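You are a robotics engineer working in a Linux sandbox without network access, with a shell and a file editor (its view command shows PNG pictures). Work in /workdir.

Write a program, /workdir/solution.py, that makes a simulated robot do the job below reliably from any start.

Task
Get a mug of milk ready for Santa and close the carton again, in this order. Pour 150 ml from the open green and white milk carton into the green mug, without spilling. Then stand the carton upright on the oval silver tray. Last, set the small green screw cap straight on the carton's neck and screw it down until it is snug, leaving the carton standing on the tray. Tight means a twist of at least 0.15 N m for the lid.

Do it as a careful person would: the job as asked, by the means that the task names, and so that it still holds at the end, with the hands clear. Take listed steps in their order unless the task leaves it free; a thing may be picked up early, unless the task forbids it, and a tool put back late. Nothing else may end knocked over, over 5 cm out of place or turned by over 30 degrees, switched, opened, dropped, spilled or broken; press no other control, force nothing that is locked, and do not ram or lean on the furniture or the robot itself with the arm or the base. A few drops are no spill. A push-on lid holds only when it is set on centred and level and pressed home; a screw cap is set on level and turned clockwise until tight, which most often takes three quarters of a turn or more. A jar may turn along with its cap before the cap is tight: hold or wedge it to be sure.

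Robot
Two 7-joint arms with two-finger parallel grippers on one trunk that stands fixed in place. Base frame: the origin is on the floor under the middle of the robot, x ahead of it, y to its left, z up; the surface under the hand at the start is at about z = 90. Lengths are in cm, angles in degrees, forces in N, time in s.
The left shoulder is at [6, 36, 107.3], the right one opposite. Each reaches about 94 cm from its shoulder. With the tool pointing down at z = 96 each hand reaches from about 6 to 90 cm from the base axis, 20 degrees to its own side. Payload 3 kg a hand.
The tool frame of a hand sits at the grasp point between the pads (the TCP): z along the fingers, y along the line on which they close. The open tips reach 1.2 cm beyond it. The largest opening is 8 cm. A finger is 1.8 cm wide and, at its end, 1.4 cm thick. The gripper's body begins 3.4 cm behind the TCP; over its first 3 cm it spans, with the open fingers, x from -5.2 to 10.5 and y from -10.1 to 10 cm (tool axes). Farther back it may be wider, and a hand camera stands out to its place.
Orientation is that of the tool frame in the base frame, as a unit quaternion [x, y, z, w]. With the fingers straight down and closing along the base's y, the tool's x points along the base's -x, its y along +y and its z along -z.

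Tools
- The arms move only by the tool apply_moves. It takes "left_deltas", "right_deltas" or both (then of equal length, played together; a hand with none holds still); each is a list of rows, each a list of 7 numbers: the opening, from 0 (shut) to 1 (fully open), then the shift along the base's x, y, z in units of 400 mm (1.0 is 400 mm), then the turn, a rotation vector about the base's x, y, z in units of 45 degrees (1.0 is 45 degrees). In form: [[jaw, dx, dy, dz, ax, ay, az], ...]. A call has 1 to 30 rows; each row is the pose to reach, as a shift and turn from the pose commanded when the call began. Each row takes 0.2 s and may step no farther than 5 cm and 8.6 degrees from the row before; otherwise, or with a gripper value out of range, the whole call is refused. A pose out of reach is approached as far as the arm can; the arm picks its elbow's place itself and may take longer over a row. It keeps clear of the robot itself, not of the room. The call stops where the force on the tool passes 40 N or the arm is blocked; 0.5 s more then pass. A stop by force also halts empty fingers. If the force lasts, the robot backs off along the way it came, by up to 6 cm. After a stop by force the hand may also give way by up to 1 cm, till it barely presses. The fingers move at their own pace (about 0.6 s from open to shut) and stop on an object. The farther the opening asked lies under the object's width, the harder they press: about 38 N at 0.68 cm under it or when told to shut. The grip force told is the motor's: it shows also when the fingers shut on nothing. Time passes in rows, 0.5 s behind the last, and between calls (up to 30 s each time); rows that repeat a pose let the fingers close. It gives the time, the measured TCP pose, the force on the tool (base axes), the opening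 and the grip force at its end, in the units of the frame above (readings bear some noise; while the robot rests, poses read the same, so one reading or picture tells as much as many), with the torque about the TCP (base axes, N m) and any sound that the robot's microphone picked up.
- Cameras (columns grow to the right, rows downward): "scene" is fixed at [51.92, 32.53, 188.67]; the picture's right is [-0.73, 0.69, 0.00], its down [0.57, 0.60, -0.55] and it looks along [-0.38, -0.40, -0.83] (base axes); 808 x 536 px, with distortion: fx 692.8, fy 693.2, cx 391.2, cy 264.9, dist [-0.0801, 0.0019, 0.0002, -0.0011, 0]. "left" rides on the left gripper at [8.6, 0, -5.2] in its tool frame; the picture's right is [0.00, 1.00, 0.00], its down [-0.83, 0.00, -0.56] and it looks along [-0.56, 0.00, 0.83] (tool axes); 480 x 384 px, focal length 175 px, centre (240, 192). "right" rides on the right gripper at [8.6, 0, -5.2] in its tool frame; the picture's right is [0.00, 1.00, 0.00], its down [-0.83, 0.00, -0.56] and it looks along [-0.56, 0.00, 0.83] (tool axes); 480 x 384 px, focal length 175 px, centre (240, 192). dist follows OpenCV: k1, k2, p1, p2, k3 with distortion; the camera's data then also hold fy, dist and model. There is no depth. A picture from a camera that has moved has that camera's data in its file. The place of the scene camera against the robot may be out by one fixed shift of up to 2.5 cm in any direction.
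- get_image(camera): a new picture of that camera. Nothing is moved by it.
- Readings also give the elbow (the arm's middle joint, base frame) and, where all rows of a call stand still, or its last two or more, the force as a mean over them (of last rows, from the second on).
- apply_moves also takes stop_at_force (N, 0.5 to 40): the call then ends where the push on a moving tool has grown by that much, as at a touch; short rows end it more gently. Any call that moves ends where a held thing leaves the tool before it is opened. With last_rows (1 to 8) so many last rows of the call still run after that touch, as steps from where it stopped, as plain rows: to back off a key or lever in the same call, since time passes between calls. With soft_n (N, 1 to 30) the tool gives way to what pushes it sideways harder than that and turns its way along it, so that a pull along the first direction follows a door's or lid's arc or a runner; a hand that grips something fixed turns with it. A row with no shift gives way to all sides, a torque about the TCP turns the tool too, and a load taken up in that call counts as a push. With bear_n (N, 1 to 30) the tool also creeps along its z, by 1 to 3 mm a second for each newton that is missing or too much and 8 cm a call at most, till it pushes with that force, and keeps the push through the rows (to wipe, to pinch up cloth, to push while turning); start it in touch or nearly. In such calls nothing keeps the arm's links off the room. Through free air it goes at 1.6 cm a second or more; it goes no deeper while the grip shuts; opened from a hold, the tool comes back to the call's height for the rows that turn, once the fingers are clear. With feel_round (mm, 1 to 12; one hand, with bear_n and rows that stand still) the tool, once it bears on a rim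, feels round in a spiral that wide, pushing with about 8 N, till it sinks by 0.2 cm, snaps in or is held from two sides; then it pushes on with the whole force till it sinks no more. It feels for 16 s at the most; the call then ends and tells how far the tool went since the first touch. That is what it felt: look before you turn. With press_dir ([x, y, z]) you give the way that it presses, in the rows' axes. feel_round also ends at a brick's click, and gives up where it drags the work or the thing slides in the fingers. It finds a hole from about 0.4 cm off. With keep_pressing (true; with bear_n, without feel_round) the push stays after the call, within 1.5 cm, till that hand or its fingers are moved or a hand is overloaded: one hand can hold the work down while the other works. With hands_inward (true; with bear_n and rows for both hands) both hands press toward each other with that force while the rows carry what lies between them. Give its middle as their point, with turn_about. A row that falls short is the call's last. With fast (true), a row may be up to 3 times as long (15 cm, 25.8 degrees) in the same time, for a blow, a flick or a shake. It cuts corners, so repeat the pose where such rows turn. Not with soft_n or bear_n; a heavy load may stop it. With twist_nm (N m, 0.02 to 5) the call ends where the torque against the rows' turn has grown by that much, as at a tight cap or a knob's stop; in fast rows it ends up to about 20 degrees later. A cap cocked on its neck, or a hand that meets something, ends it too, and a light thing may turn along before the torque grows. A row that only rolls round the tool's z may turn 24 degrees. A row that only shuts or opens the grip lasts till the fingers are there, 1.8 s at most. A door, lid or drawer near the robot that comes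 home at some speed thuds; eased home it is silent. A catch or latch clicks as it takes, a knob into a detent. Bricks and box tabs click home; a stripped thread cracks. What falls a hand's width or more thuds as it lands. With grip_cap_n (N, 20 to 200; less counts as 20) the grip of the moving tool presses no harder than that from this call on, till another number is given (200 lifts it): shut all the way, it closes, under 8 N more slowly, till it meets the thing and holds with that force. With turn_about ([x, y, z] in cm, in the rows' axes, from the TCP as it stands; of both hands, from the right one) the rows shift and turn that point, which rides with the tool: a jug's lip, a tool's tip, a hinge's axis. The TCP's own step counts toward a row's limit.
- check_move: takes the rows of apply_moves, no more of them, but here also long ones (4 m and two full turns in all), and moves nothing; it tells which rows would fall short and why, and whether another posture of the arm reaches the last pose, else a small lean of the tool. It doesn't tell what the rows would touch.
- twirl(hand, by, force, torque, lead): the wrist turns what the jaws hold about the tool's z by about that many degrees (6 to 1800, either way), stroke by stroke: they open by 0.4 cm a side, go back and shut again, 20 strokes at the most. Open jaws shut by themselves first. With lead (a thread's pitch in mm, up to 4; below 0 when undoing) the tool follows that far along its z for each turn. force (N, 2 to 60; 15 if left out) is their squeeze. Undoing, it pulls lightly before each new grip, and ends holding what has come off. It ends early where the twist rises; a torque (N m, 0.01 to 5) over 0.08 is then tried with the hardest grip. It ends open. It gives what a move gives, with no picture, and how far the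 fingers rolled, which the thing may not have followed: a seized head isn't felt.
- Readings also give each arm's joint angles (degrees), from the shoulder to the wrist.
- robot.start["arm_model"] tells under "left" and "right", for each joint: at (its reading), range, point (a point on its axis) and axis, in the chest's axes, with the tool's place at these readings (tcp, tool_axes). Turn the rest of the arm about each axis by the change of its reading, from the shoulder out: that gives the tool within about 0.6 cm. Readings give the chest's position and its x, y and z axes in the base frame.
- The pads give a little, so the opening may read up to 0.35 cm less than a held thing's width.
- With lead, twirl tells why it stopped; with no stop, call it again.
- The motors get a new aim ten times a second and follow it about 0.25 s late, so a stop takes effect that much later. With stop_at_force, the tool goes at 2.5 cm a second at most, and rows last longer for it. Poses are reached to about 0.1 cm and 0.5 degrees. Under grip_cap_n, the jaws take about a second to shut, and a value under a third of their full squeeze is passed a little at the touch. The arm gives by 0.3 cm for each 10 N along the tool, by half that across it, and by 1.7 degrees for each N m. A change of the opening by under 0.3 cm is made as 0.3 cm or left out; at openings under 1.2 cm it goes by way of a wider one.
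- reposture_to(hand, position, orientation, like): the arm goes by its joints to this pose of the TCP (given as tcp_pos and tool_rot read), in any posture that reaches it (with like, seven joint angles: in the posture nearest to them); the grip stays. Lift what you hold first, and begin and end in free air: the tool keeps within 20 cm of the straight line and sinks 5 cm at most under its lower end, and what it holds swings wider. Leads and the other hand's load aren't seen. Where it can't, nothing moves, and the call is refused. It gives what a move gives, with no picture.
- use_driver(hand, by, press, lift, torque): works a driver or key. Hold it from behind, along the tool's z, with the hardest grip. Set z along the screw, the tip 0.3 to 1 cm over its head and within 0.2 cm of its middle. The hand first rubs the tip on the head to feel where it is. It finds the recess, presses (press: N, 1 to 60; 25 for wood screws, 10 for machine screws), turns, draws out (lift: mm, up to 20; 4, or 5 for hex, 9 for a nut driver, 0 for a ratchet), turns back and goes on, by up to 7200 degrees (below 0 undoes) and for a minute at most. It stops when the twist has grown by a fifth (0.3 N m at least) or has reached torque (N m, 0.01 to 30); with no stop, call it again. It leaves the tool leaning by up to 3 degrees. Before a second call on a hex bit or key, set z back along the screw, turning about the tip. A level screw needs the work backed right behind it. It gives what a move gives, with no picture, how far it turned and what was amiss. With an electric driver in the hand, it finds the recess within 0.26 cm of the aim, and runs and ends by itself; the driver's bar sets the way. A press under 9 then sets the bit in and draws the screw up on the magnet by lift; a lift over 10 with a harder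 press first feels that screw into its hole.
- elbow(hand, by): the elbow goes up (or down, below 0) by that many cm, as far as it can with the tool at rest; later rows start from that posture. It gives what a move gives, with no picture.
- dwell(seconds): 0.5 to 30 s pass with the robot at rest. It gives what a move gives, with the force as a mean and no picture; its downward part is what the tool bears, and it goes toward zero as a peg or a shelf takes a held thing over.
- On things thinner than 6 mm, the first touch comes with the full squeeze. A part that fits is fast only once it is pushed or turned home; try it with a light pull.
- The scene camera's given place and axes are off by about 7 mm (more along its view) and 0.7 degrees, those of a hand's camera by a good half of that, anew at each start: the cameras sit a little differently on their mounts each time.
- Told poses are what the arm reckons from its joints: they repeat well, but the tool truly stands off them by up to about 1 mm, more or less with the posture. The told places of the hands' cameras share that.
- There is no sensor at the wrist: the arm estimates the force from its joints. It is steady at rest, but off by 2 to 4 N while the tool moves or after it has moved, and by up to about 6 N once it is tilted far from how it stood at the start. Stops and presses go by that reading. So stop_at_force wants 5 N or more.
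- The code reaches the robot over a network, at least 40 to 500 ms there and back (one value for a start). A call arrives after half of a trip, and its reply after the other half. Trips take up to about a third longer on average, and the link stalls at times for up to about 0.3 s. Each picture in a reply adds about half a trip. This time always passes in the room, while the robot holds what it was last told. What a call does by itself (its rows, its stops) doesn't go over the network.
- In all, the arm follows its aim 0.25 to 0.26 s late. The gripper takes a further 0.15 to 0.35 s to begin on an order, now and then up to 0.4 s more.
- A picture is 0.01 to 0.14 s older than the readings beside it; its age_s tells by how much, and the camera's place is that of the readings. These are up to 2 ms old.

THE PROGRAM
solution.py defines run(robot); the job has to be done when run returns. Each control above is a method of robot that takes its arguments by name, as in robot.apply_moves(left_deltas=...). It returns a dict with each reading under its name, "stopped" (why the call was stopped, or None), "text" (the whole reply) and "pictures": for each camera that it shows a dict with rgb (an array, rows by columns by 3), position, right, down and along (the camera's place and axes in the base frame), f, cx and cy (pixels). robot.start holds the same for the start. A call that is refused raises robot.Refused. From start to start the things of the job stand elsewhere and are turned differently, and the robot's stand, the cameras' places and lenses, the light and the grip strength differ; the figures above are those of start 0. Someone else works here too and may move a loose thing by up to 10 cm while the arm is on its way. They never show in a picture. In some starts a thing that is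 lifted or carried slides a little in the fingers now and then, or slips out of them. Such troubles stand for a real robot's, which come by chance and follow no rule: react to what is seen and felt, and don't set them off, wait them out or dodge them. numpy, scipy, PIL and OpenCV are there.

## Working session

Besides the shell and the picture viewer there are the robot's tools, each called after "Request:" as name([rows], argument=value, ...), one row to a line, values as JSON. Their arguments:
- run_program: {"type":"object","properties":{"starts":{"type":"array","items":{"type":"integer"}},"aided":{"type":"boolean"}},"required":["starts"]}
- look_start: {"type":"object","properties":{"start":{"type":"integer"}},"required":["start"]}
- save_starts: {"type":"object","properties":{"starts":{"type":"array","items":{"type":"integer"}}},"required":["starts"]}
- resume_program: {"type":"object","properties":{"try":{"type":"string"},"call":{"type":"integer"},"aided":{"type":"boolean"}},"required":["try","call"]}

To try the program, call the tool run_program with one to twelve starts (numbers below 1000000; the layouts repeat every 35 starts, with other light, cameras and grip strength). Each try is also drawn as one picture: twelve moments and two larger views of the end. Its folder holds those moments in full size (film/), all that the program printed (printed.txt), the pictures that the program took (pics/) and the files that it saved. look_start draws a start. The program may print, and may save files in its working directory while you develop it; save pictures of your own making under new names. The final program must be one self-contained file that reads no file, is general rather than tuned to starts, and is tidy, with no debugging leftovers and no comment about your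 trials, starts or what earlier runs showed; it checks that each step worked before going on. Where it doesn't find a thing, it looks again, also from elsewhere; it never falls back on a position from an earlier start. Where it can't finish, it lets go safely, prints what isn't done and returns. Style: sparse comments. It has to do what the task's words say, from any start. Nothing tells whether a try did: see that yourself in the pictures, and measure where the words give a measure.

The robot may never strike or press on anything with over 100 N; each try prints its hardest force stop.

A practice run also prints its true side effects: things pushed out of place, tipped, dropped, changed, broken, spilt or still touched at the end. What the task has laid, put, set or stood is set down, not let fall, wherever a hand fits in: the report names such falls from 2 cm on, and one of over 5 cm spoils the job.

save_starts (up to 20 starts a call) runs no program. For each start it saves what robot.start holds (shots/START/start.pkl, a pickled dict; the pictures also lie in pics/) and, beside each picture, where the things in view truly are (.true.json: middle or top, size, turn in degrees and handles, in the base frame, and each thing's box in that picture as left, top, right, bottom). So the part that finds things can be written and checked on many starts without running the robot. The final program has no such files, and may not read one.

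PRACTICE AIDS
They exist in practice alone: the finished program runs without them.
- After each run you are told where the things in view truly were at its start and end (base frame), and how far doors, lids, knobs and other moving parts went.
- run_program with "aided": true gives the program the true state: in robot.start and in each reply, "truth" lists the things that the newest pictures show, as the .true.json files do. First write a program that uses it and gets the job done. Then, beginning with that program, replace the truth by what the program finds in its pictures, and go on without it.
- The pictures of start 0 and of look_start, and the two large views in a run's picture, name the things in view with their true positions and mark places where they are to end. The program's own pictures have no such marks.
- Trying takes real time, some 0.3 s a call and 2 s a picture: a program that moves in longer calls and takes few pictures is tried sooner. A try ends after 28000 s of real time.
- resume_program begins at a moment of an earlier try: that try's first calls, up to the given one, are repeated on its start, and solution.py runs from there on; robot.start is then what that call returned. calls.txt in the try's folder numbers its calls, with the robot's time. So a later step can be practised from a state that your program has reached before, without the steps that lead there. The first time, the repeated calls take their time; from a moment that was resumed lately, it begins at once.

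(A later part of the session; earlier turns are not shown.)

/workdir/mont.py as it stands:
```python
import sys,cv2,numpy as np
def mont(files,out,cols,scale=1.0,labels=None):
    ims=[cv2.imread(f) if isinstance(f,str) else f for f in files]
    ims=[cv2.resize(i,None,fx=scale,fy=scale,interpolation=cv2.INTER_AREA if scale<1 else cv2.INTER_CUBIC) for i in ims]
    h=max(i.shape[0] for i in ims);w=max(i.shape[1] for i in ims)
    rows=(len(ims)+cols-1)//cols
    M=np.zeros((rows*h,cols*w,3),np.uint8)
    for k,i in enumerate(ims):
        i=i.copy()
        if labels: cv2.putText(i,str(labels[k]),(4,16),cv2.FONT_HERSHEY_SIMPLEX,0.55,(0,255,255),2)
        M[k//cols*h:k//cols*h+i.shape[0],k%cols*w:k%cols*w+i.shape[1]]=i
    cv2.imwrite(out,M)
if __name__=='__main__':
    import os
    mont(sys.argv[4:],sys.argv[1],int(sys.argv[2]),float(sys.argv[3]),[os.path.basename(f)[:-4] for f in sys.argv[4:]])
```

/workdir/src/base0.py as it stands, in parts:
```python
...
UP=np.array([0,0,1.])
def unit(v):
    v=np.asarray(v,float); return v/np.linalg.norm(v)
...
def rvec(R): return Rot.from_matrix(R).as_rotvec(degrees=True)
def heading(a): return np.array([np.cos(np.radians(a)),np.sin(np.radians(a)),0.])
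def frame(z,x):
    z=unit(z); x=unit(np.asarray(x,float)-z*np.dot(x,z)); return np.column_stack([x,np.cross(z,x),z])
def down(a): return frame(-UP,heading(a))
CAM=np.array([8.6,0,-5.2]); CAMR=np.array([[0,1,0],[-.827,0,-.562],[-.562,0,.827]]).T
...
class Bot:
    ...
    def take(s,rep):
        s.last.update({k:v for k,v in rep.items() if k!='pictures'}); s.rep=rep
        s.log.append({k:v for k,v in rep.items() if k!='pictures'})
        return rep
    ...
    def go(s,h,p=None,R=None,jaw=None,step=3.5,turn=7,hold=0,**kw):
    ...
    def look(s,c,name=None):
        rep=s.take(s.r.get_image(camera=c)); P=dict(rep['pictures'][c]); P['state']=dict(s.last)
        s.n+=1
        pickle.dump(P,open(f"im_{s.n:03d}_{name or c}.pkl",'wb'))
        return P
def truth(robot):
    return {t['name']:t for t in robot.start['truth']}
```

View /workdir/v/a.png

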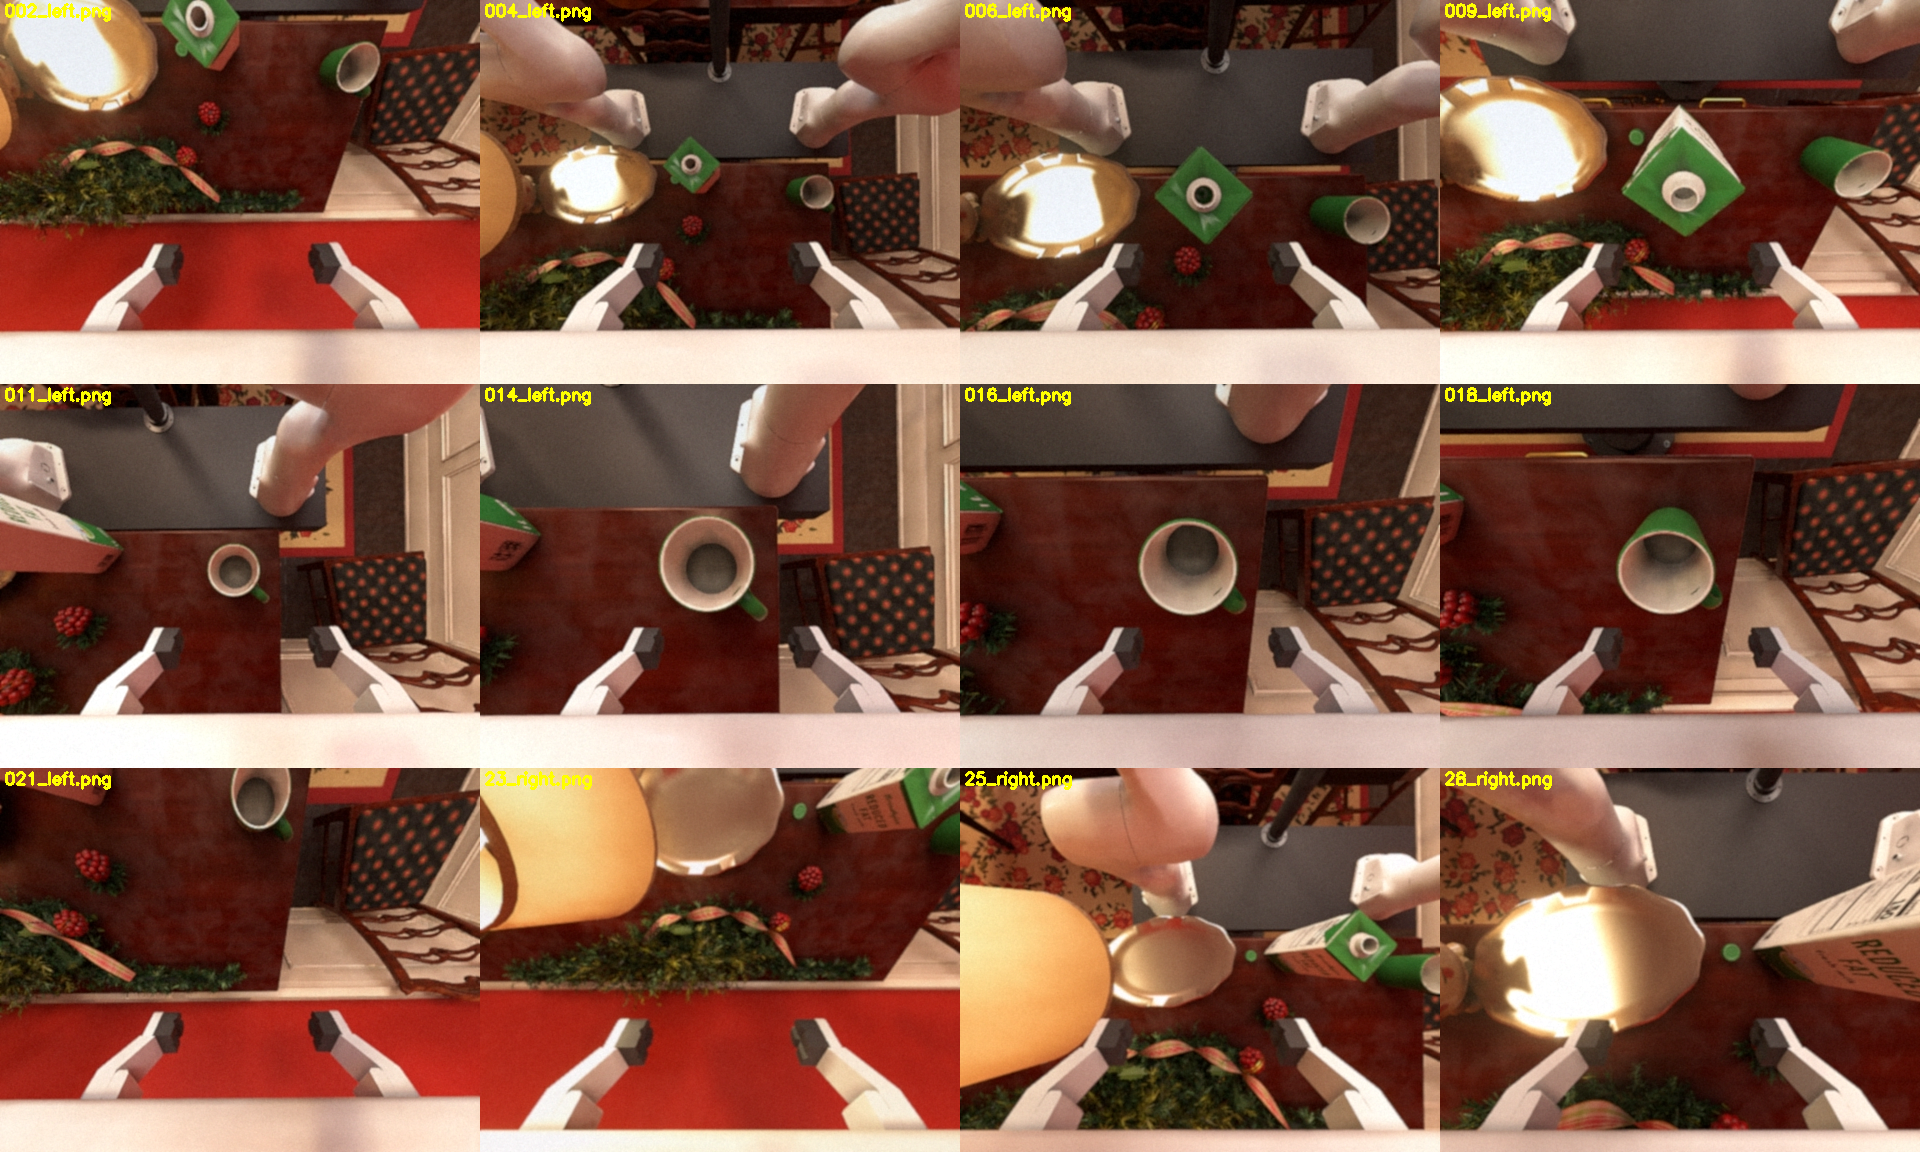

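```bash
cd /workdir; cat > crop.py <<'E'
import cv2,numpy as np
from mont import mont
def crop(f,cx,cy,r,size=600):
    im=cv2.imread(f) if isinstance(f,str) else f
    k=size/(2*r)
    M=np.array([[k,0,size/2-k*cx],[0,k,size/2-k*cy]])
    return cv2.warpAffine(im,M,(size,size),flags=cv2.INTER_CUBIC)
E
python3 -c "
from crop import *
d='runs/004_start10/pics/'
mont([crop(d+'006_left.png',242,195,60),crop(d+'009_left.png',242,175,70),crop(d+'014_left.png',232,185,60),crop(d+'016_left.png',232,185,60),crop(d+'018_left.png',232,180,60),crop('shots/1/pics/000_scene.png',362,270,40)],'v/a.png',3)
import pickle
from scipy.spatial.transform import Rotation as Rot
np.set_printoptions(precision=3,suppress=True)
for s in range(0,35,2):
    d=pickle.load(open(f'shots/{s}/start.pkl','rb'))
    o=''
    for h in ('left','right'):
        P=d['pictures'][h];R=Rot.from_quat(d[h+'_tool_rot']).as_matrix()
        o+=str(R.T@(P['position']-d[h+'_tcp_pos']))+str(R.T@P['along'])+str(R.T@P['right'])+str(P['f'])
    print(s,o)
"
```

```text
0 [ 8.53  0.02 -5.17][-0.562  0.001  0.827][-0.001  1.    -0.002]174.7[ 8.56 -0.08 -5.33][-0.561  0.001  0.828][-0.001  1.    -0.002]174.7
2 [ 8.571 -0.033 -5.156][-0.563  0.     0.826][0.001 1.    0.   ]174.7[ 8.56 -0.07 -5.33][-0.562 -0.001  0.827][0.    1.    0.001]174.7
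4 [ 8.54 -0.02 -5.16][-0.563 -0.     0.827][0.001 1.    0.001]174.7[ 8.55  -0.097 -5.32 ][-0.563 -0.001  0.827][0.001 1.    0.002]174.7
6 [ 8.72  0.02 -5.16][-0.562 -0.     0.827][-0.001  1.    -0.   ]174.7[ 8.75  0.06 -5.32][-0.562  0.     0.827][-0.  1. -0.]174.7
8 [ 8.6    0.067 -5.157][-0.561  0.001  0.828][-0.001  1.    -0.002]174.7[ 8.54  0.09 -5.35][-0.561  0.001  0.828][ 0.     1.    -0.001]174.7
10 [ 8.58   0.04  -5.153][-0.563  0.     0.827][-0.  1. -0.]174.7[ 8.56  0.02 -5.32][-0.562  0.001  0.827][-0.     1.    -0.001]174.7
12 [ 8.6  -0.06 -5.14][-0.562  0.001  0.827][-0.001  1.    -0.001]174.7[ 8.67 -0.13 -5.33][-0.562  0.     0.827][-0.001  1.    -0.001]174.7
14 [ 8.69 -0.07 -5.18][-0.564  0.001  0.826][0.001 1.    0.   ]174.7[ 8.76  -0.072 -5.35 ][-0.563  0.     0.827][-0.  1. -0.]174.7
16 [ 8.65  0.09 -5.13][-0.562  0.     0.827][-0.001  1.    -0.001]174.7[ 8.56  0.11 -5.37][-0.562  0.     0.827][-0.001  1.    -0.001]174.7
18 [ 8.67   0.04  -5.157][-0.562  0.001  0.827][ 0.001  1.    -0.001]174.7[ 8.63  0.09 -5.29][-0.562  0.001  0.827][ 0.001  1.    -0.001]174.7
20 [ 8.73  -0.023 -5.16 ][-0.56  -0.001  0.828][-0.002  1.     0.   ]174.7[ 8.76   0.019 -5.32 ][-0.561 -0.     0.828][-0.002  1.    -0.001]174.7
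22 [ 8.64   0.073 -5.14 ][-0.563  0.     0.827][0.001 1.    0.   ]174.7[ 8.591  0.13  -5.343][-0.563 -0.001  0.826][0.    1.    0.001]174.7
24 [ 8.7    0.057 -5.17 ][-0.562 -0.     0.827][-0.001  1.     0.   ]174.7[ 8.62  0.1  -5.29][-0.562  0.001  0.827][ 0.001  1.    -0.   ]174.7
26 [ 8.65 -0.07 -5.17][-0.562  0.001  0.827][-0.001  1.    -0.001]174.7[ 8.71 -0.09 -5.34][-0.562  0.     0.827][-0.     1.    -0.001]174.7
28 [ 8.62  0.05 -5.12][-0.561  0.     0.827][0.002 1.    0.001]174.7[ 8.579  0.13  -5.344][-0.561  0.001  0.828][0.002 1.    0.001]174.7
30 [ 8.67  0.04 -5.14][-0.563  0.     0.826][-0.     1.    -0.001]174.7[ 8.62  0.1  -5.34][-0.562 -0.001  0.827][-0.  1.  0.]174.7
32 [ 8.56  -0.07  -5.167][-0.563  0.     0.827][0.002 1.    0.   ]174.7[ 8.6   -0.137 -5.38 ][-0.563  0.001  0.827][0.003 1.    0.001]174.7
34 [ 8.66 -0.07 -5.17][-0.563 -0.001  0.826][-0.001  1.     0.001]174.7[ 8.689 -0.05  -5.307][-0.562 -0.001  0.827][-0.     1.     0.001]174.7
```

View /workdir/v/a.png

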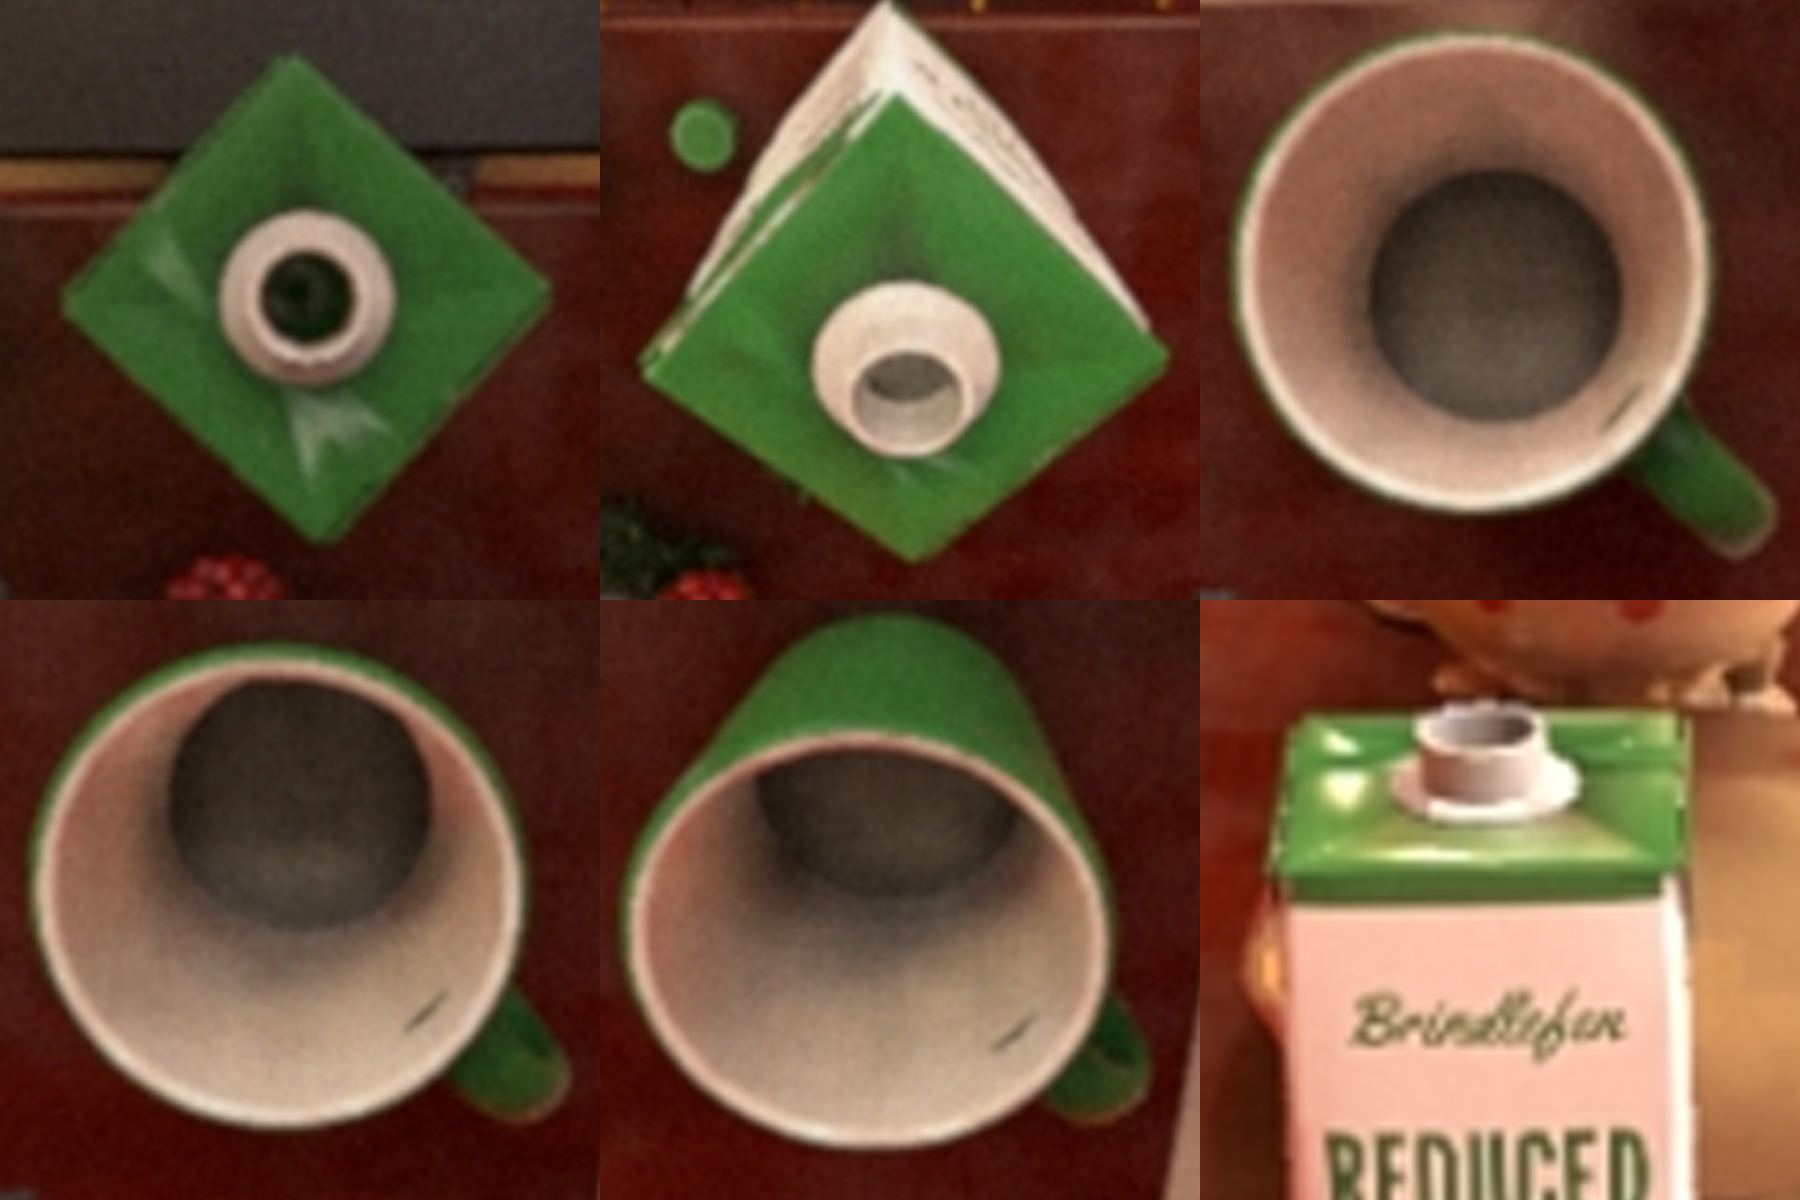

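```bash
cd /workdir; cat > kin.py <<'E'
import sys; sys.path.insert(0,'/workdir/src')
from base0 import *
np.set_printoptions(precision=1,suppress=True,linewidth=200)
D=pickle.load(open('/workdir/shots/0/start.pkl','rb'))
def rod(a,t):
    K=np.array([[0,-a[2],a[1]],[a[2],0,-a[0]],[-a[1],a[0],0]]); return np.eye(3)+np.sin(t)*K+(1-np.cos(t))*K@K
class Arm:
    def __init__(s,h,D=D):
        m=D['arm_model'][h]; c=np.array(D['chest position'])
        s.at=np.array(m['at']); s.rng=np.array(m['range']); s.pt=np.array(m['point'])+c; s.ax=np.array([unit(a) for a in m['axis']])
        s.tcp=np.array(m['tcp'])+c; s.R=Rot.from_matrix(np.array(m['tool_axes']).T).as_matrix()
    def fk(s,q):
        R=np.eye(3); t=np.zeros(3); P=[];A=[]
        for i in range(7):
            p=R@s.pt[i]+t; a=R@s.ax[i]; P.append(p);A.append(a)
            Q=rod(a,np.radians(q[i]-s.at[i])); R=Q@R; t=Q@(t-p)+p
        return R@s.tcp+t,R@s.R,np.array(P),np.array(A)
    def jac(s,q):
        p,R,P,A=s.fk(q); return p,R,np.vstack([np.cross(A,p-P).T/30,A.T])
    def ik(s,p,R,q,it=60,margin=3,pull=None):
        q=np.array(q,float)
        for i in range(it):
            p0,R0,J=s.jac(q); e=np.r_[(p-p0)/30,np.radians(rvec(R@R0.T))]
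            if np.linalg.norm(e)<1e-4: return q,True
            n=np.linalg.norm(e)
            if n>.4: e*=.4/n
            dq=J.T@np.linalg.solve(J@J.T+1e-4*np.eye(6),e)
            q=np.clip(q+np.degrees(dq),s.rng[:,0]+margin,s.rng[:,1]-margin)
        return q,False
    def spheres(s,q):
        p,R,P,A=s.fk(q); S=[]
        sh,el,w=P[1],P[3],P[4]; f=unit(w-el)
        for t in np.linspace(0,1,4): S.append((*(sh+(P[2]-sh)*t),6))
        for t in (-7,0,7): S.append((*(el+A[3]*t),6))
        fa=A[4]*np.sign(A[4]@f)
        for t,o,r in ((26,0,6),(20,3,5),(14,6,3.5),(8,8,3.5),(0,8,5.2),(0,0,5.2)): S.append((*(w-fa*t+A[5]*o),r))
        for t in (26-4.5,18,13): S.append((*(p-R[:,2]*t),4.8))
        return np.array(S)
E
cat > k1.py <<'E'
from kin import *
L=Arm('left'); rs=np.random.RandomState(0)
def sols(p,R,n=60):
    out=[]
    for i in range(n):
        q0=rs.uniform(L.rng[:,0],L.rng[:,1]); q0[0]=rs.uniform(-60,120); q0[2]=rs.uniform(-90,90)
        q,ok=L.ik(np.array(p,float),R,q0)
        if ok and abs(q[2])<110: out.append(q)
    return sorted(out,key=lambda q:(np.sign(q[4])*(abs(q[4])>30),q[2]))
def show(name,p,R):
    print(name,p)
    last=None
    for q in sols(p,R):
        if last is not None and np.abs(q-last).max()<22: continue
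        last=q; S=L.spheres(q); P=L.fk(q)[2]; i=np.argmin(S[7:,2]-S[7:,3])+7
        print('   ',q,'elbow',P[3],'wrist',P[4],'low',S[i,:2],round(S[i,2]-S[i,3],1))
for h in (-135,-90,-45,0,30):
    show(f'grasp {h}',[29,-7,105],frame(heading(h),UP))
show('tray',[27,-33,105],frame(heading(-90),UP))
show('pour',[44,11,105],frame(heading(-90),[-1,0,0]))
show('pour0',[31,-2,105],frame(heading(0),[0,1,0]))
E
python3 k1.py
```

```text
grasp -135 [29, -7, 105]
    [134.1 -91.5 -93.  142.8  -2.4  38.1  88.9] elbow [ 33.9  53.  106.1] wrist [ 37.4  13.9 105.2] low [37.3 14. ] 92.0
    [-46.2  96.   86.4 142.7  -9.8  38.5  94.2] elbow [ 33.7  52.9 103.5] wrist [ 37.4  13.8 104.3] low [37.8 13.4] 91.2
    [137.5 -45.5 -94.8 138.5  55.4  58.5  48.6] elbow [ 28.5  45.5 129. ] wrist [ 39.   12.3 110.8] low [35.2 16. ] 99.6
    [115.3  70.6 -90.2 139.8 135.3 153.7  55.4] elbow [  0.7   5.5 117.9] wrist [ 38.5  12.8 110. ] low [35.3 16. ] 98.2
    [112.5  39.4 -83.5 136.1 104.2 129.1  38.6] elbow [  5.6  13.7 131.2] wrist [ 39.8  11.5 111.9] low [44.2  8.2] 100.2
    [ 92.6  13.5 -58.6 135.5  88.6 105.3  36.2] elbow [ 12.5  24.2 137.1] wrist [ 40.   11.3 112.1] low [38.2  2.2] 100.2
    [ 50.4   7.4 -14.7 135.6  83.8  97.   36.7] elbow [ 15.3  28.1 137.6] wrist [ 39.9  11.4 112.1] low [38.2  2.2] 100.2
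    [  8.2   8.1  28.5 135.8  80.8  92.1  37.2] elbow [ 17.   30.4 137.6] wrist [ 39.9  11.4 112. ] low [44.2  8.2] 100.2
    [-22.6  14.   60.7 136.1  76.5  85.1  38.4] elbow [ 19.4  33.8 137. ] wrist [ 39.8  11.5 111.9] low [38.2  2.2] 100.2
    [-41.3  38.8  83.3 137.8  60.5  63.6  45.6] elbow [ 26.9  43.4 131.3] wrist [ 39.2  12.1 111.2] low [38.2  2.2] 100.2
    [-44.2  61.2  88.  140.3  40.6  47.8  58.1] elbow [ 31.7  49.5 122.3] wrist [ 38.4  12.9 109.6] low [35.4 15.9] 97.6
    [-65.  -64.5  90.3 138.8 126.8 149.5  49.9] elbow [  1.4   6.6 120.9] wrist [ 38.9  12.4 110.7] low [35.2 16. ] 99.3
    [-71.7 -26.6 103.1 135.6  96.3 117.8  36.7] elbow [  8.7  18.5 134.8] wrist [ 39.9  11.4 112.1] low [44.2  8.2] 100.2
grasp -90 [29, -7, 105]
    [ 156.3   53.1 -100.7  163.4  155.9   93.6   57.8] elbow [-13.1  18.8 127.5] wrist [ 21.6  13.7 109.7] low [17.3 13.7] 97.7
    [134.2 -85.5 -89.1 143.2 161.    8.  -67.4] elbow [ 33.9  52.8 109.9] wrist [ 37.1  13.7 108.4] low [29.  14.5] 100.2
    [129.2 -57.9 -80.3 150.5 132.9  24.2 -16.6] elbow [ 28.8  51.  125.3] wrist [ 31.5  13.7 113.4] low [29.  6.] 100.2
    [ 86.9 -15.9 -38.2 157.3 131.3  57.9  18.4] elbow [ 11.   38.7 139.5] wrist [ 26.2  13.7 113.3] low [29.  14.5] 100.2
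    [ 64.  -13.2 -15.1 158.  132.6  62.4  22.2] elbow [  8.2  36.5 139.9] wrist [ 25.7  13.7 113.1] low [29.  14.5] 100.2
    [ 22.3 -14.7  27.1 159.1 135.3  69.1  28.2] elbow [  3.7  32.9 139.8] wrist [ 24.8  13.7 112.8] low [29.  14.5] 100.2
    [-11.5 -28.1  62.4 161.  141.8  80.4  39.3] elbow [ -3.8  26.5 137. ] wrist [ 23.4  13.7 111.8] low [29.  14.5] 100.2
    [-24.  -54.8  80.  163.5 157.   94.3  59.1] elbow [-13.5  18.4 126.7] wrist [ 21.4  13.7 109.5] low [17.3 13.7] 97.5
    [-46.   83.1  92.1 143.8 156.4   8.9 -60.4] elbow [ 33.7  52.8 111.5] wrist [ 36.7  13.7 109.3] low [29.  6.] 100.2
grasp -45 [29, -7, 105]
    [ 132.8  -40.1  -70.2  163.2 -161.    72.6  -45.4] elbow [ 24.1  44.1 133.3] wrist [ 18.8  12.1 111.2] low [13.8  8.2] 100.2
    [  92.5  -17.1  -24.3  160.8 -152.4   61.2  -21.7] elbow [  9.5  37.9 139.8] wrist [ 16.7   9.9 113.2] low [19.8  2.2] 100.2
    [  68.   -15.4    1.3  160.1 -151.1   58.   -15.9] elbow [  5.7  36.4 140. ] wrist [ 16.1   9.4 113.5] low [19.8  2.2] 100.2
    [  23.2  -21.8   48.   158.5 -149.4   50.7   -3. ] elbow [ -2.5  33.  138.7] wrist [ 14.7   8.  113.8] low [19.8  2.2] 100.2
    [   0.7  -41.5   73.3  155.7 -150.5   39.6   18.4] elbow [-13.3  28.3 132.6] wrist [ 12.4   5.7 113.3] low [13.8  8.2] 100.2
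grasp 0 [29, -7, 105]
    [155.6   4.1 -69.6 143.2 -91.   84.6 -35.2] elbow [  4.5  26.8 138.7] wrist [  8.3  -1.9 112.2] low [ 7.5 -7. ] 100.2
    [111.2   1.6 -24.7 143.2 -92.5  87.4 -35.3] elbow [  6.2  27.  138.7] wrist [  8.3  -1.9 112.2] low [16. -7.] 100.2
    [ 83.2   1.4   3.4 143.2 -92.9  88.1 -35.3] elbow [  6.6  27.  138.7] wrist [  8.3  -1.9 112.2] low [ 7.5 -7. ] 100.2
    [ 43.7   1.9  43.  143.2 -93.5  89.2 -35.3] elbow [  7.2  27.  138.7] wrist [  8.3  -1.9 112.2] low [ 7.5 -7. ] 100.2
    [ 11.9   5.4  75.4 143.3 -95.3  92.7 -35.6] elbow [  9.3  27.1 138.6] wrist [  8.3  -1.9 112.2] low [ 7.5 -7. ] 100.2
    [ -8.1 -59.9  87.5 146.3 -55.2  36.6 -48.4] elbow [-19.7  24.  123.5] wrist [  8.3  -0.4 110.8] low [16. -7.] 100.2
    [   0.9   26.2   89.1  144.1 -106.   111.   -38.5] elbow [ 20.   27.5 135.6] wrist [  8.3  -1.5 111.9] low [16. -7.] 100.2
    [ -7.9 -36.4  89.4 144.  -74.1  55.9 -38.5] elbow [-11.4  25.3 132.8] wrist [  8.3  -1.5 111.9] low [16. -7.] 100.2
    [   0.2   80.3   89.6  150.1 -161.   148.9  -73.3] elbow [ 37.1  27.6 112.6] wrist [  8.3   1.4 107.5] low [16. -7.] 100.2
    [ -8.  -31.7  90.1 143.8 -76.9  59.9 -37.5] elbow [ -9.3  25.5 134.2] wrist [  8.3  -1.6 112. ] low [ 7.5 -7. ] 100.2
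    [   0.6   37.2   90.7  144.8 -112.7  120.4  -41.5] elbow [ 25.   27.6 132.6] wrist [  8.3  -1.2 111.6] low [ 7.5 -7. ] 100.2
    [   0.5   64.2   91.9  147.8 -136.5  140.8  -56. ] elbow [ 34.2  27.5 121.4] wrist [  8.3   0.3 109.9] low [ 7.5 -7. ] 100.2
    [-12.7  -9.6  97.9 143.2 -88.3  79.6 -35.2] elbow [  1.6  26.6 138.3] wrist [  8.3  -1.9 112.2] low [ 7.5 -7. ] 100.2
    [ -7.6 -88.4  92.3 150.6  -5.1  22.  -83.2] elbow [-24.2  23.7 107.9] wrist [  8.3   1.7 106. ] low [ 7.5 -7. ] 100.2
grasp 30 [29, -7, 105]
    [149.7  38.9 -69.6 124.6 -47.6  82.1 -51.1] elbow [ -9.2  18.2 130.1] wrist [  7.6 -11.4 110.5] low [ 17.7 -13.5] 100.2
    [127.3  22.1 -43.3 122.7 -60.7  96.5 -42.6] elbow [ -0.1  18.7 134.3] wrist [  8.1 -12.2 111.5] low [ 10.4 -17.7] 100.2
    [103.8  17.6 -17.7 122.  -66.1 103.7 -39.6] elbow [  4.4  18.9 135.1] wrist [  8.3 -12.5 111.8] low [ 10.4 -17.7] 100.2
    [ 82.   17.    5.7 121.5 -69.8 108.9 -37.8] elbow [  7.6  19.  135.2] wrist [  8.4 -12.7 112. ] low [ 10.4 -17.7] 100.2
    [ 60.4  19.2  29.  121.1 -73.7 114.7 -36.1] elbow [ 11.   19.1 134.8] wrist [  8.5 -12.9 112.1] low [ 10.4 -17.8] 100.2
    [ 35.5  29.   57.6 120.5 -81.5 126.7 -33.7] elbow [ 17.6  19.2 132.8] wrist [  8.6 -13.1 112.3] low [ 17.7 -13.5] 100.2
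    [ 21.   54.9  80.6 120.5 -99.9 150.5 -34. ] elbow [ 28.   18.9 124.4] wrist [  8.6 -13.1 112.3] low [ 10.4 -17.7] 100.2
    [  17.5   87.9   89.7  127.7 -161.   174.9  -72.4] elbow [ 33.6  18.6 108.5] wrist [  6.9 -10.1 107.6] low [ 17.7 -13.5] 100.2
    [-24.3 -52.8 102.1 126.  -36.3  73.4 -59.2] elbow [-14.6  17.9 125.1] wrist [  7.3 -10.8 109.5] low [ 10.4 -17.7] 100.2
    [-18.8 -96.   91.7 128.2   7.   63.  -92.7] elbow [-21.1  18.1 103.8] wrist [  6.7  -9.7 104.6] low [-15.1   4.4] 97.5
    [-22.  -62.5  98.5 127.  -27.6  68.7 -65.8] elbow [-17.5  17.7 120.9] wrist [  7.1 -10.4 108.6] low [ 17.7 -13.5] 100.2
tray [27, -33, 105]
    [121.8  32.4 -56.6 117.2 158.6  57.7  39.9] elbow [  0.9  14.7 131.6] wrist [ 21.4 -12.3 111.8] low [ 27. -20.] 100.2
    [ 69.   19.7   0.5 114.8 151.9  48.   19.5] elbow [ 12.5  18.8 134.3] wrist [ 24.1 -12.3 113.3] low [ 27. -20.] 100.2
    [ 27.3  27.6  45.7 112.7 149.2  40.    4. ] elbow [ 20.8  21.7 132.7] wrist [ 26.4 -12.3 113.8] low [ 27. -20.] 100.2
pour [44, 11, 105]
    [-84.1  85.5  90.2 158.9  16.7  15.8 -15.4] elbow [ 17.5  66.5 109.9] wrist [ 35.5  31.7 107.3] low [33.4 31.7] 94.4
    [103.9  41.2 -99.5 153.8 116.9 121.5 -47.4] elbow [  9.1  14.9 132. ] wrist [ 38.   31.7 111.5] low [44. 24.] 100.2
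    [101.   64.1 -95.5 156.6 137.5 138.7 -33.7] elbow [  8.7   6.9 121.9] wrist [ 36.7  31.7 109.9] low [32.2 31.7] 98.0
    [ 95.3 -62.6 -82.6 154.2  60.5  30.5 -45.8] elbow [ 16.7  62.7 122.8] wrist [ 37.9  31.7 111.3] low [44. 24.] 100.2
    [ 82.5 -20.1 -73.2 151.5  87.8  68.3 -56.8] elbow [ 12.7  45.6 137.8] wrist [ 39.2  31.7 112.4] low [44. 24.] 100.2
    [ 48.1  -7.3 -40.2 151.6  94.1  81.6 -56.6] elbow [ 11.5  37.9 139.5] wrist [ 39.2  31.7 112.4] low [44. 24.] 100.2
    [ 15.5  -5.6  -8.1 151.7  95.8  85.2 -56.4] elbow [ 11.1  35.8 139.6] wrist [ 39.1  31.7 112.3] low [44.  32.5] 100.2
    [-21.5  -6.4  28.6 151.8  97.5  88.7 -56. ] elbow [ 10.9  33.7 139.6] wrist [ 39.1  31.7 112.3] low [44. 24.] 100.2
    [-79.4 -79.7  89.1 158.7 161.  146.6 -17.1] elbow [  8.4   3.9 113.1] wrist [ 35.6  31.7 107.6] low [33.2 31.7] 94.7
    [-83.9  76.   94.8 156.8  41.   20.6 -32.7] elbow [ 17.4  65.5 115.6] wrist [ 36.6  31.7 109.8] low [32.3 31.7] 97.8
pour0 [31, -2, 105]
    [123.1  -7.3 -40.1 151.8 -98.2  90.2  55.9] elbow [  9.2  31.2 139.5] wrist [ 10.3   2.9 112.3] low [ 9.5 -2. ] 100.2
    [ 96.   -5.7 -13.3 151.7 -96.7  87.1  56.2] elbow [  7.4  31.  139.6] wrist [ 10.3   2.9 112.3] low [ 9.5 -2. ] 100.2
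    [ 63.1  -5.9  19.3 151.7 -95.3  84.1  56.5] elbow [  5.6  30.8 139.6] wrist [ 10.3   2.9 112.3] low [18. -2.] 100.2
    [ 26.6  -9.8  55.2 151.6 -92.7  78.6  56.8] elbow [  2.3  30.3 139.3] wrist [ 10.3   2.8 112.4] low [18. -2.] 100.2
    [  4.1 -24.8  76.  151.6 -85.7  64.   56.6] elbow [ -6.   28.8 136.9] wrist [ 10.3   2.8 112.4] low [18. -2.] 100.2
    [ -4.3 -54.1  81.8 153.1 -68.4  37.7  50.4] elbow [-18.2  26.  126.8] wrist [ 10.3   3.6 111.8] low [18. -2.] 100.2
    [ -10.7   79.7   90.9  158.7 -161.   146.6   17.1] elbow [ 38.1  33.6 113.1] wrist [ 10.3   6.4 107.6] low [18. -2.] 100.2
    [ -10.9   65.3   95.3  156.8 -139.   139.5   32.7] elbow [ 35.4  33.3 121.3] wrist [ 10.3   5.4 109.8] low [18. -2.] 100.2
    [ -14.2   40.    99.8  153.7 -116.1  120.5   47.8] elbow [ 26.6  32.8 132.4] wrist [ 10.3   3.9 111.5] low [ 9.5 -2. ] 100.2
    [ -6.  -83.1  88.3 158.4 -24.   16.7  20.6] elbow [-24.3  24.5 111.4] wrist [ 10.3   6.2 108.1] low [18. -2.] 100.2
    [ -5.5 -92.4  95.2 159.2   7.3  15.2  -1.7] elbow [-24.6  24.8 105.3] wrist [ 10.3   6.8 104.7] low [-14.8  13.6] 98.5
```

```bash
cd /workdir; cat > src/e2.py <<'E'
def th(b,n):
    return [t for t in b.rep.get('truth',[]) if t['name']==n]
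def run(robot):
    np.set_printoptions(precision=2,suppress=True,linewidth=200)
    b=Bot(robot); T=truth(robot)
    c=np.array(T['milk carton']['centre'])*[1,1,0]; m=np.array(T['mug']['centre'])*[1,1,0]; t=np.array(T['silver tray']['centre'])
    h=(T['milk carton']['yaw']+170)%90-170; d=heading(h); ZG=105.5
    b.go('left',c-10*d+125*UP,down(h))
    b.go('left',c-10*d+118*UP,frame(d,UP)); b.look('left')
    b.go('right',[35,-25,130],down(180))
    b.go('left',c-7*d+ZG*UP); b.look('left')
    b.go('left',c-0.6*d+ZG*UP,step=1.5); b.look('left')
    print(b.take(b.r.dwell(seconds=2))['text'])
    b.go('left',jaw=0,hold=4); b.look('left')
    b.go('left',c-0.6*d+(ZG+4)*UP,step=1); b.look('left'); print(b.rep['truth'])
    print(b.take(b.r.dwell(seconds=2))['text'])
    hp=-105; d=heading(hp); a=heading(hp-90)
    lipL=np.array([113.3-ZG,0,0.6])
    def pose(tilt):
        s,cs=np.sin(np.radians(tilt)),np.cos(np.radians(tilt))
        ax=UP*cs+a*s; lo=a*cs-UP*s; R=frame(d,ax)
        foot=23.3*cs+2.55*s+93
        z=max(foot,99.5+1.2+2.55/max(s,.5)+3*cs/max(s,.5))
        lip=m-1.0*a+z*UP
        return lip-0.9*lo-R@lipL,R
    b.go('left',b.pose('left')[0]+9*UP)
    p,R=pose(0); p=p-4*a; p[2]=118
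    b.go('left',p,R,step=2.5,turn=4)
    b.go('left',*pose(20),step=2,turn=4)
    b.go('left',*pose(40),step=2,turn=4)
    v=heading(60); eye=m-9*v+109*UP
    Rr=frame(v*np.sin(np.radians(35))-UP*np.cos(np.radians(35)),v)
    pr=eye-Rr@CAM
    b.go('right',pr-8*v+22*UP,down(140))
    b.go('right',pr-8*v+15*UP,Rr); b.look('right')
    b.go('right',pr,Rr); b.look('right'); b.look('scene')
    for tilt in (50,55,60,64,68,71,74,76,78):
        b.go('left',*pose(tilt),step=1,turn=1); b.look('right'); print(tilt,th(b,'mug'),th(b,'milk carton'))
        r=b.take(b.r.dwell(seconds=2)); print(r['left_mean force'],r['left_torque'],r.get('sound'))
    b.look('scene'); b.look('left')
E
cat src/base0.py src/e2.py > solution.py
```

```text
(no output)
```

Request:
run_program(starts=[13], aided=true)

```text
start 13: the program ran to its end; ended at 82 s after 53 calls; force stops 1, the hardest at 50 N; side effects: milk tipped; milk is still touched; picture: runs/005_start13/film.png
truly, at the start (base frame, cm): milk carton middle [28.0, -7.3, 101.6], turned -128.0 degrees; mug middle [32.5, 11.2, 94.7], turned 136.0 degrees; silver tray middle [27.4, -38.8, 91.7], turned -80.0 degrees; fir garland middle [58.2, -45.2, 103.3], turned -90.0 degrees; berry sprig middle [40.9, -13.5, 92.7], turned -80.0 degrees; table lamp middle [29.9, -59.8, 107.5], turned -90.0 degrees
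truly, at the end (base frame, cm): milk carton middle [44.6, 7.9, 102.4], turned -105.0 degrees; mug middle [32.5, 11.2, 94.7], turned 137.0 degrees; silver tray middle [27.4, -38.8, 91.7], turned -80.0 degrees; berry sprig middle [40.9, -13.5, 92.7], turned -80.0 degrees; lid middle [26.0, -18.0, 90.5], turned -90.0 degrees; left sideboard drawer middle [42.2, 1.4, 76.1], slid to 0.0 (shut 0.0, open 34.0)
truly, parts that move: left sideboard drawer slides from 0 (shut) to 340 (open) mm: 0 at the start, 0 to 0 on the way, 0 at the end
[0.19, 0.27, 0.44] w 6.66 37.2 stop None pics [] 3.0s
68 [{'name': 'mug', 'centre': [32.5, 11.2, 94.7], 'size': [11.6, 7.8, 9.5], 'yaw': 137.0, 'tilt': 0, 'foot_top_z': [90.0, 99.5], 'handles': [[28.6, 14.9, 95.5]]}] [{'name': 'milk carton', 'centre': [44.1, 8.0, 100.7], 'size': [6.9, 6.9, 23.3], 'yaw': -104.0, 'tilt': 69, 'foot_top_z': [93.2, 108.2]}]
[-0.17, -2.17, -4.96] [0.22, 0.29, 0.25] None
go left t=64.9 err [ 0.01  0.   -0.04] [-0.1  0.2  0.2] q [ 33.5   2.  -25.2 146.7  84.9  94.3 -39.6] F [-2.4, -1.3, -5.4] T [0.01, 0.3, 0.39] w 6.67 37.1 stop None pics [] 2.2s
71 [{'name': 'mug', 'centre': [32.5, 11.2, 94.7], 'size': [11.6, 7.8, 9.5], 'yaw': 137.0, 'tilt': 0, 'foot_top_z': [90.0, 99.5], 'handles': [[28.6, 14.9, 95.5]]}] [{'name': 'milk carton', 'centre': [44.4, 8.0, 101.4], 'size': [6.9, 6.9, 23.3], 'yaw': -104.0, 'tilt': 71, 'foot_top_z': [94.3, 108.6]}]
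[-2.35, -1.31, -5.41] [0.04, 0.29, 0.36] None
go left t=69.5 err [-0.02  0.03  0.01] [-0.  -0.2 -0.3] q [ 33.4   1.8 -25.1 146.5  84.5  94.4 -42.6] F [-0.5, -1.4, -4.3] T [0.13, 0.22, 0.23] w 6.67 36.8 stop None pics [] 2.0s
74 [{'name': 'mug', 'centre': [32.5, 11.2, 94.7], 'size': [11.6, 7.8, 9.5], 'yaw': 137.0, 'tilt': 0, 'foot_top_z': [90.0, 99.5], 'handles': [[28.6, 14.9, 95.5]]}] [{'name': 'milk carton', 'centre': [44.5, 7.9, 101.9], 'size': [6.9, 6.9, 23.3], 'yaw': -105.0, 'tilt': 74, 'foot_top_z': [95.3, 108.4]}]
[-0.52, -1.45, -4.49] [0.09, 0.22, 0.25] None
go left t=73.8 err [-0.01 -0.01  0.07] [ 0.2 -0.3  0.4] q [ 33.4   1.  -25.  146.8  84.7  93.4 -44.1] F [1.8, -1.7, -6.2] T [-0.02, 0.2, 0.05] w 6.67 37.1 stop None pics [] 1.5s
76 [{'name': 'mug', 'centre': [32.5, 11.2, 94.7], 'size': [11.6, 7.8, 9.5], 'yaw': 137.0, 'tilt': 0, 'foot_top_z': [90.0, 99.5], 'handles': [[28.6, 14.9, 95.5]]}] [{'name': 'milk carton', 'centre': [44.6, 8.0, 102.2], 'size': [6.9, 6.9, 23.3], 'yaw': -104.0, 'tilt': 76, 'foot_top_z': [96.0, 108.4]}]
[1.72, -1.77, -6.27] [-0.03, 0.19, 0.07] None
go left t=78.1 err [ 0.01 -0.01 -0.03] [-0.2  0.1 -0. ] q [ 33.3   1.5 -25.1 146.4  84.7  94.3 -46. ] F [-0.7, -1.7, -5.8] T [0.08, 0.1, 0.28] w 6.67 36.7 stop None pics [] 2.0s
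78 [{'name': 'mug', 'centre': [32.5, 11.2, 94.7], 'size': [11.6, 7.8, 9.5], 'yaw': 137.0, 'tilt': 0, 'foot_top_z': [90.0, 99.5], 'handles': [[28.6, 14.9, 95.5]]}] [{'name': 'milk carton', 'centre': [44.6, 7.9, 102.4], 'size': [6.9, 6.9, 23.3], 'yaw': -105.0, 'tilt': 78, 'foot_top_z': [96.5, 108.2]}]
[-0.8, -1.46, -5.88] [0.06, 0.11, 0.3] None
```

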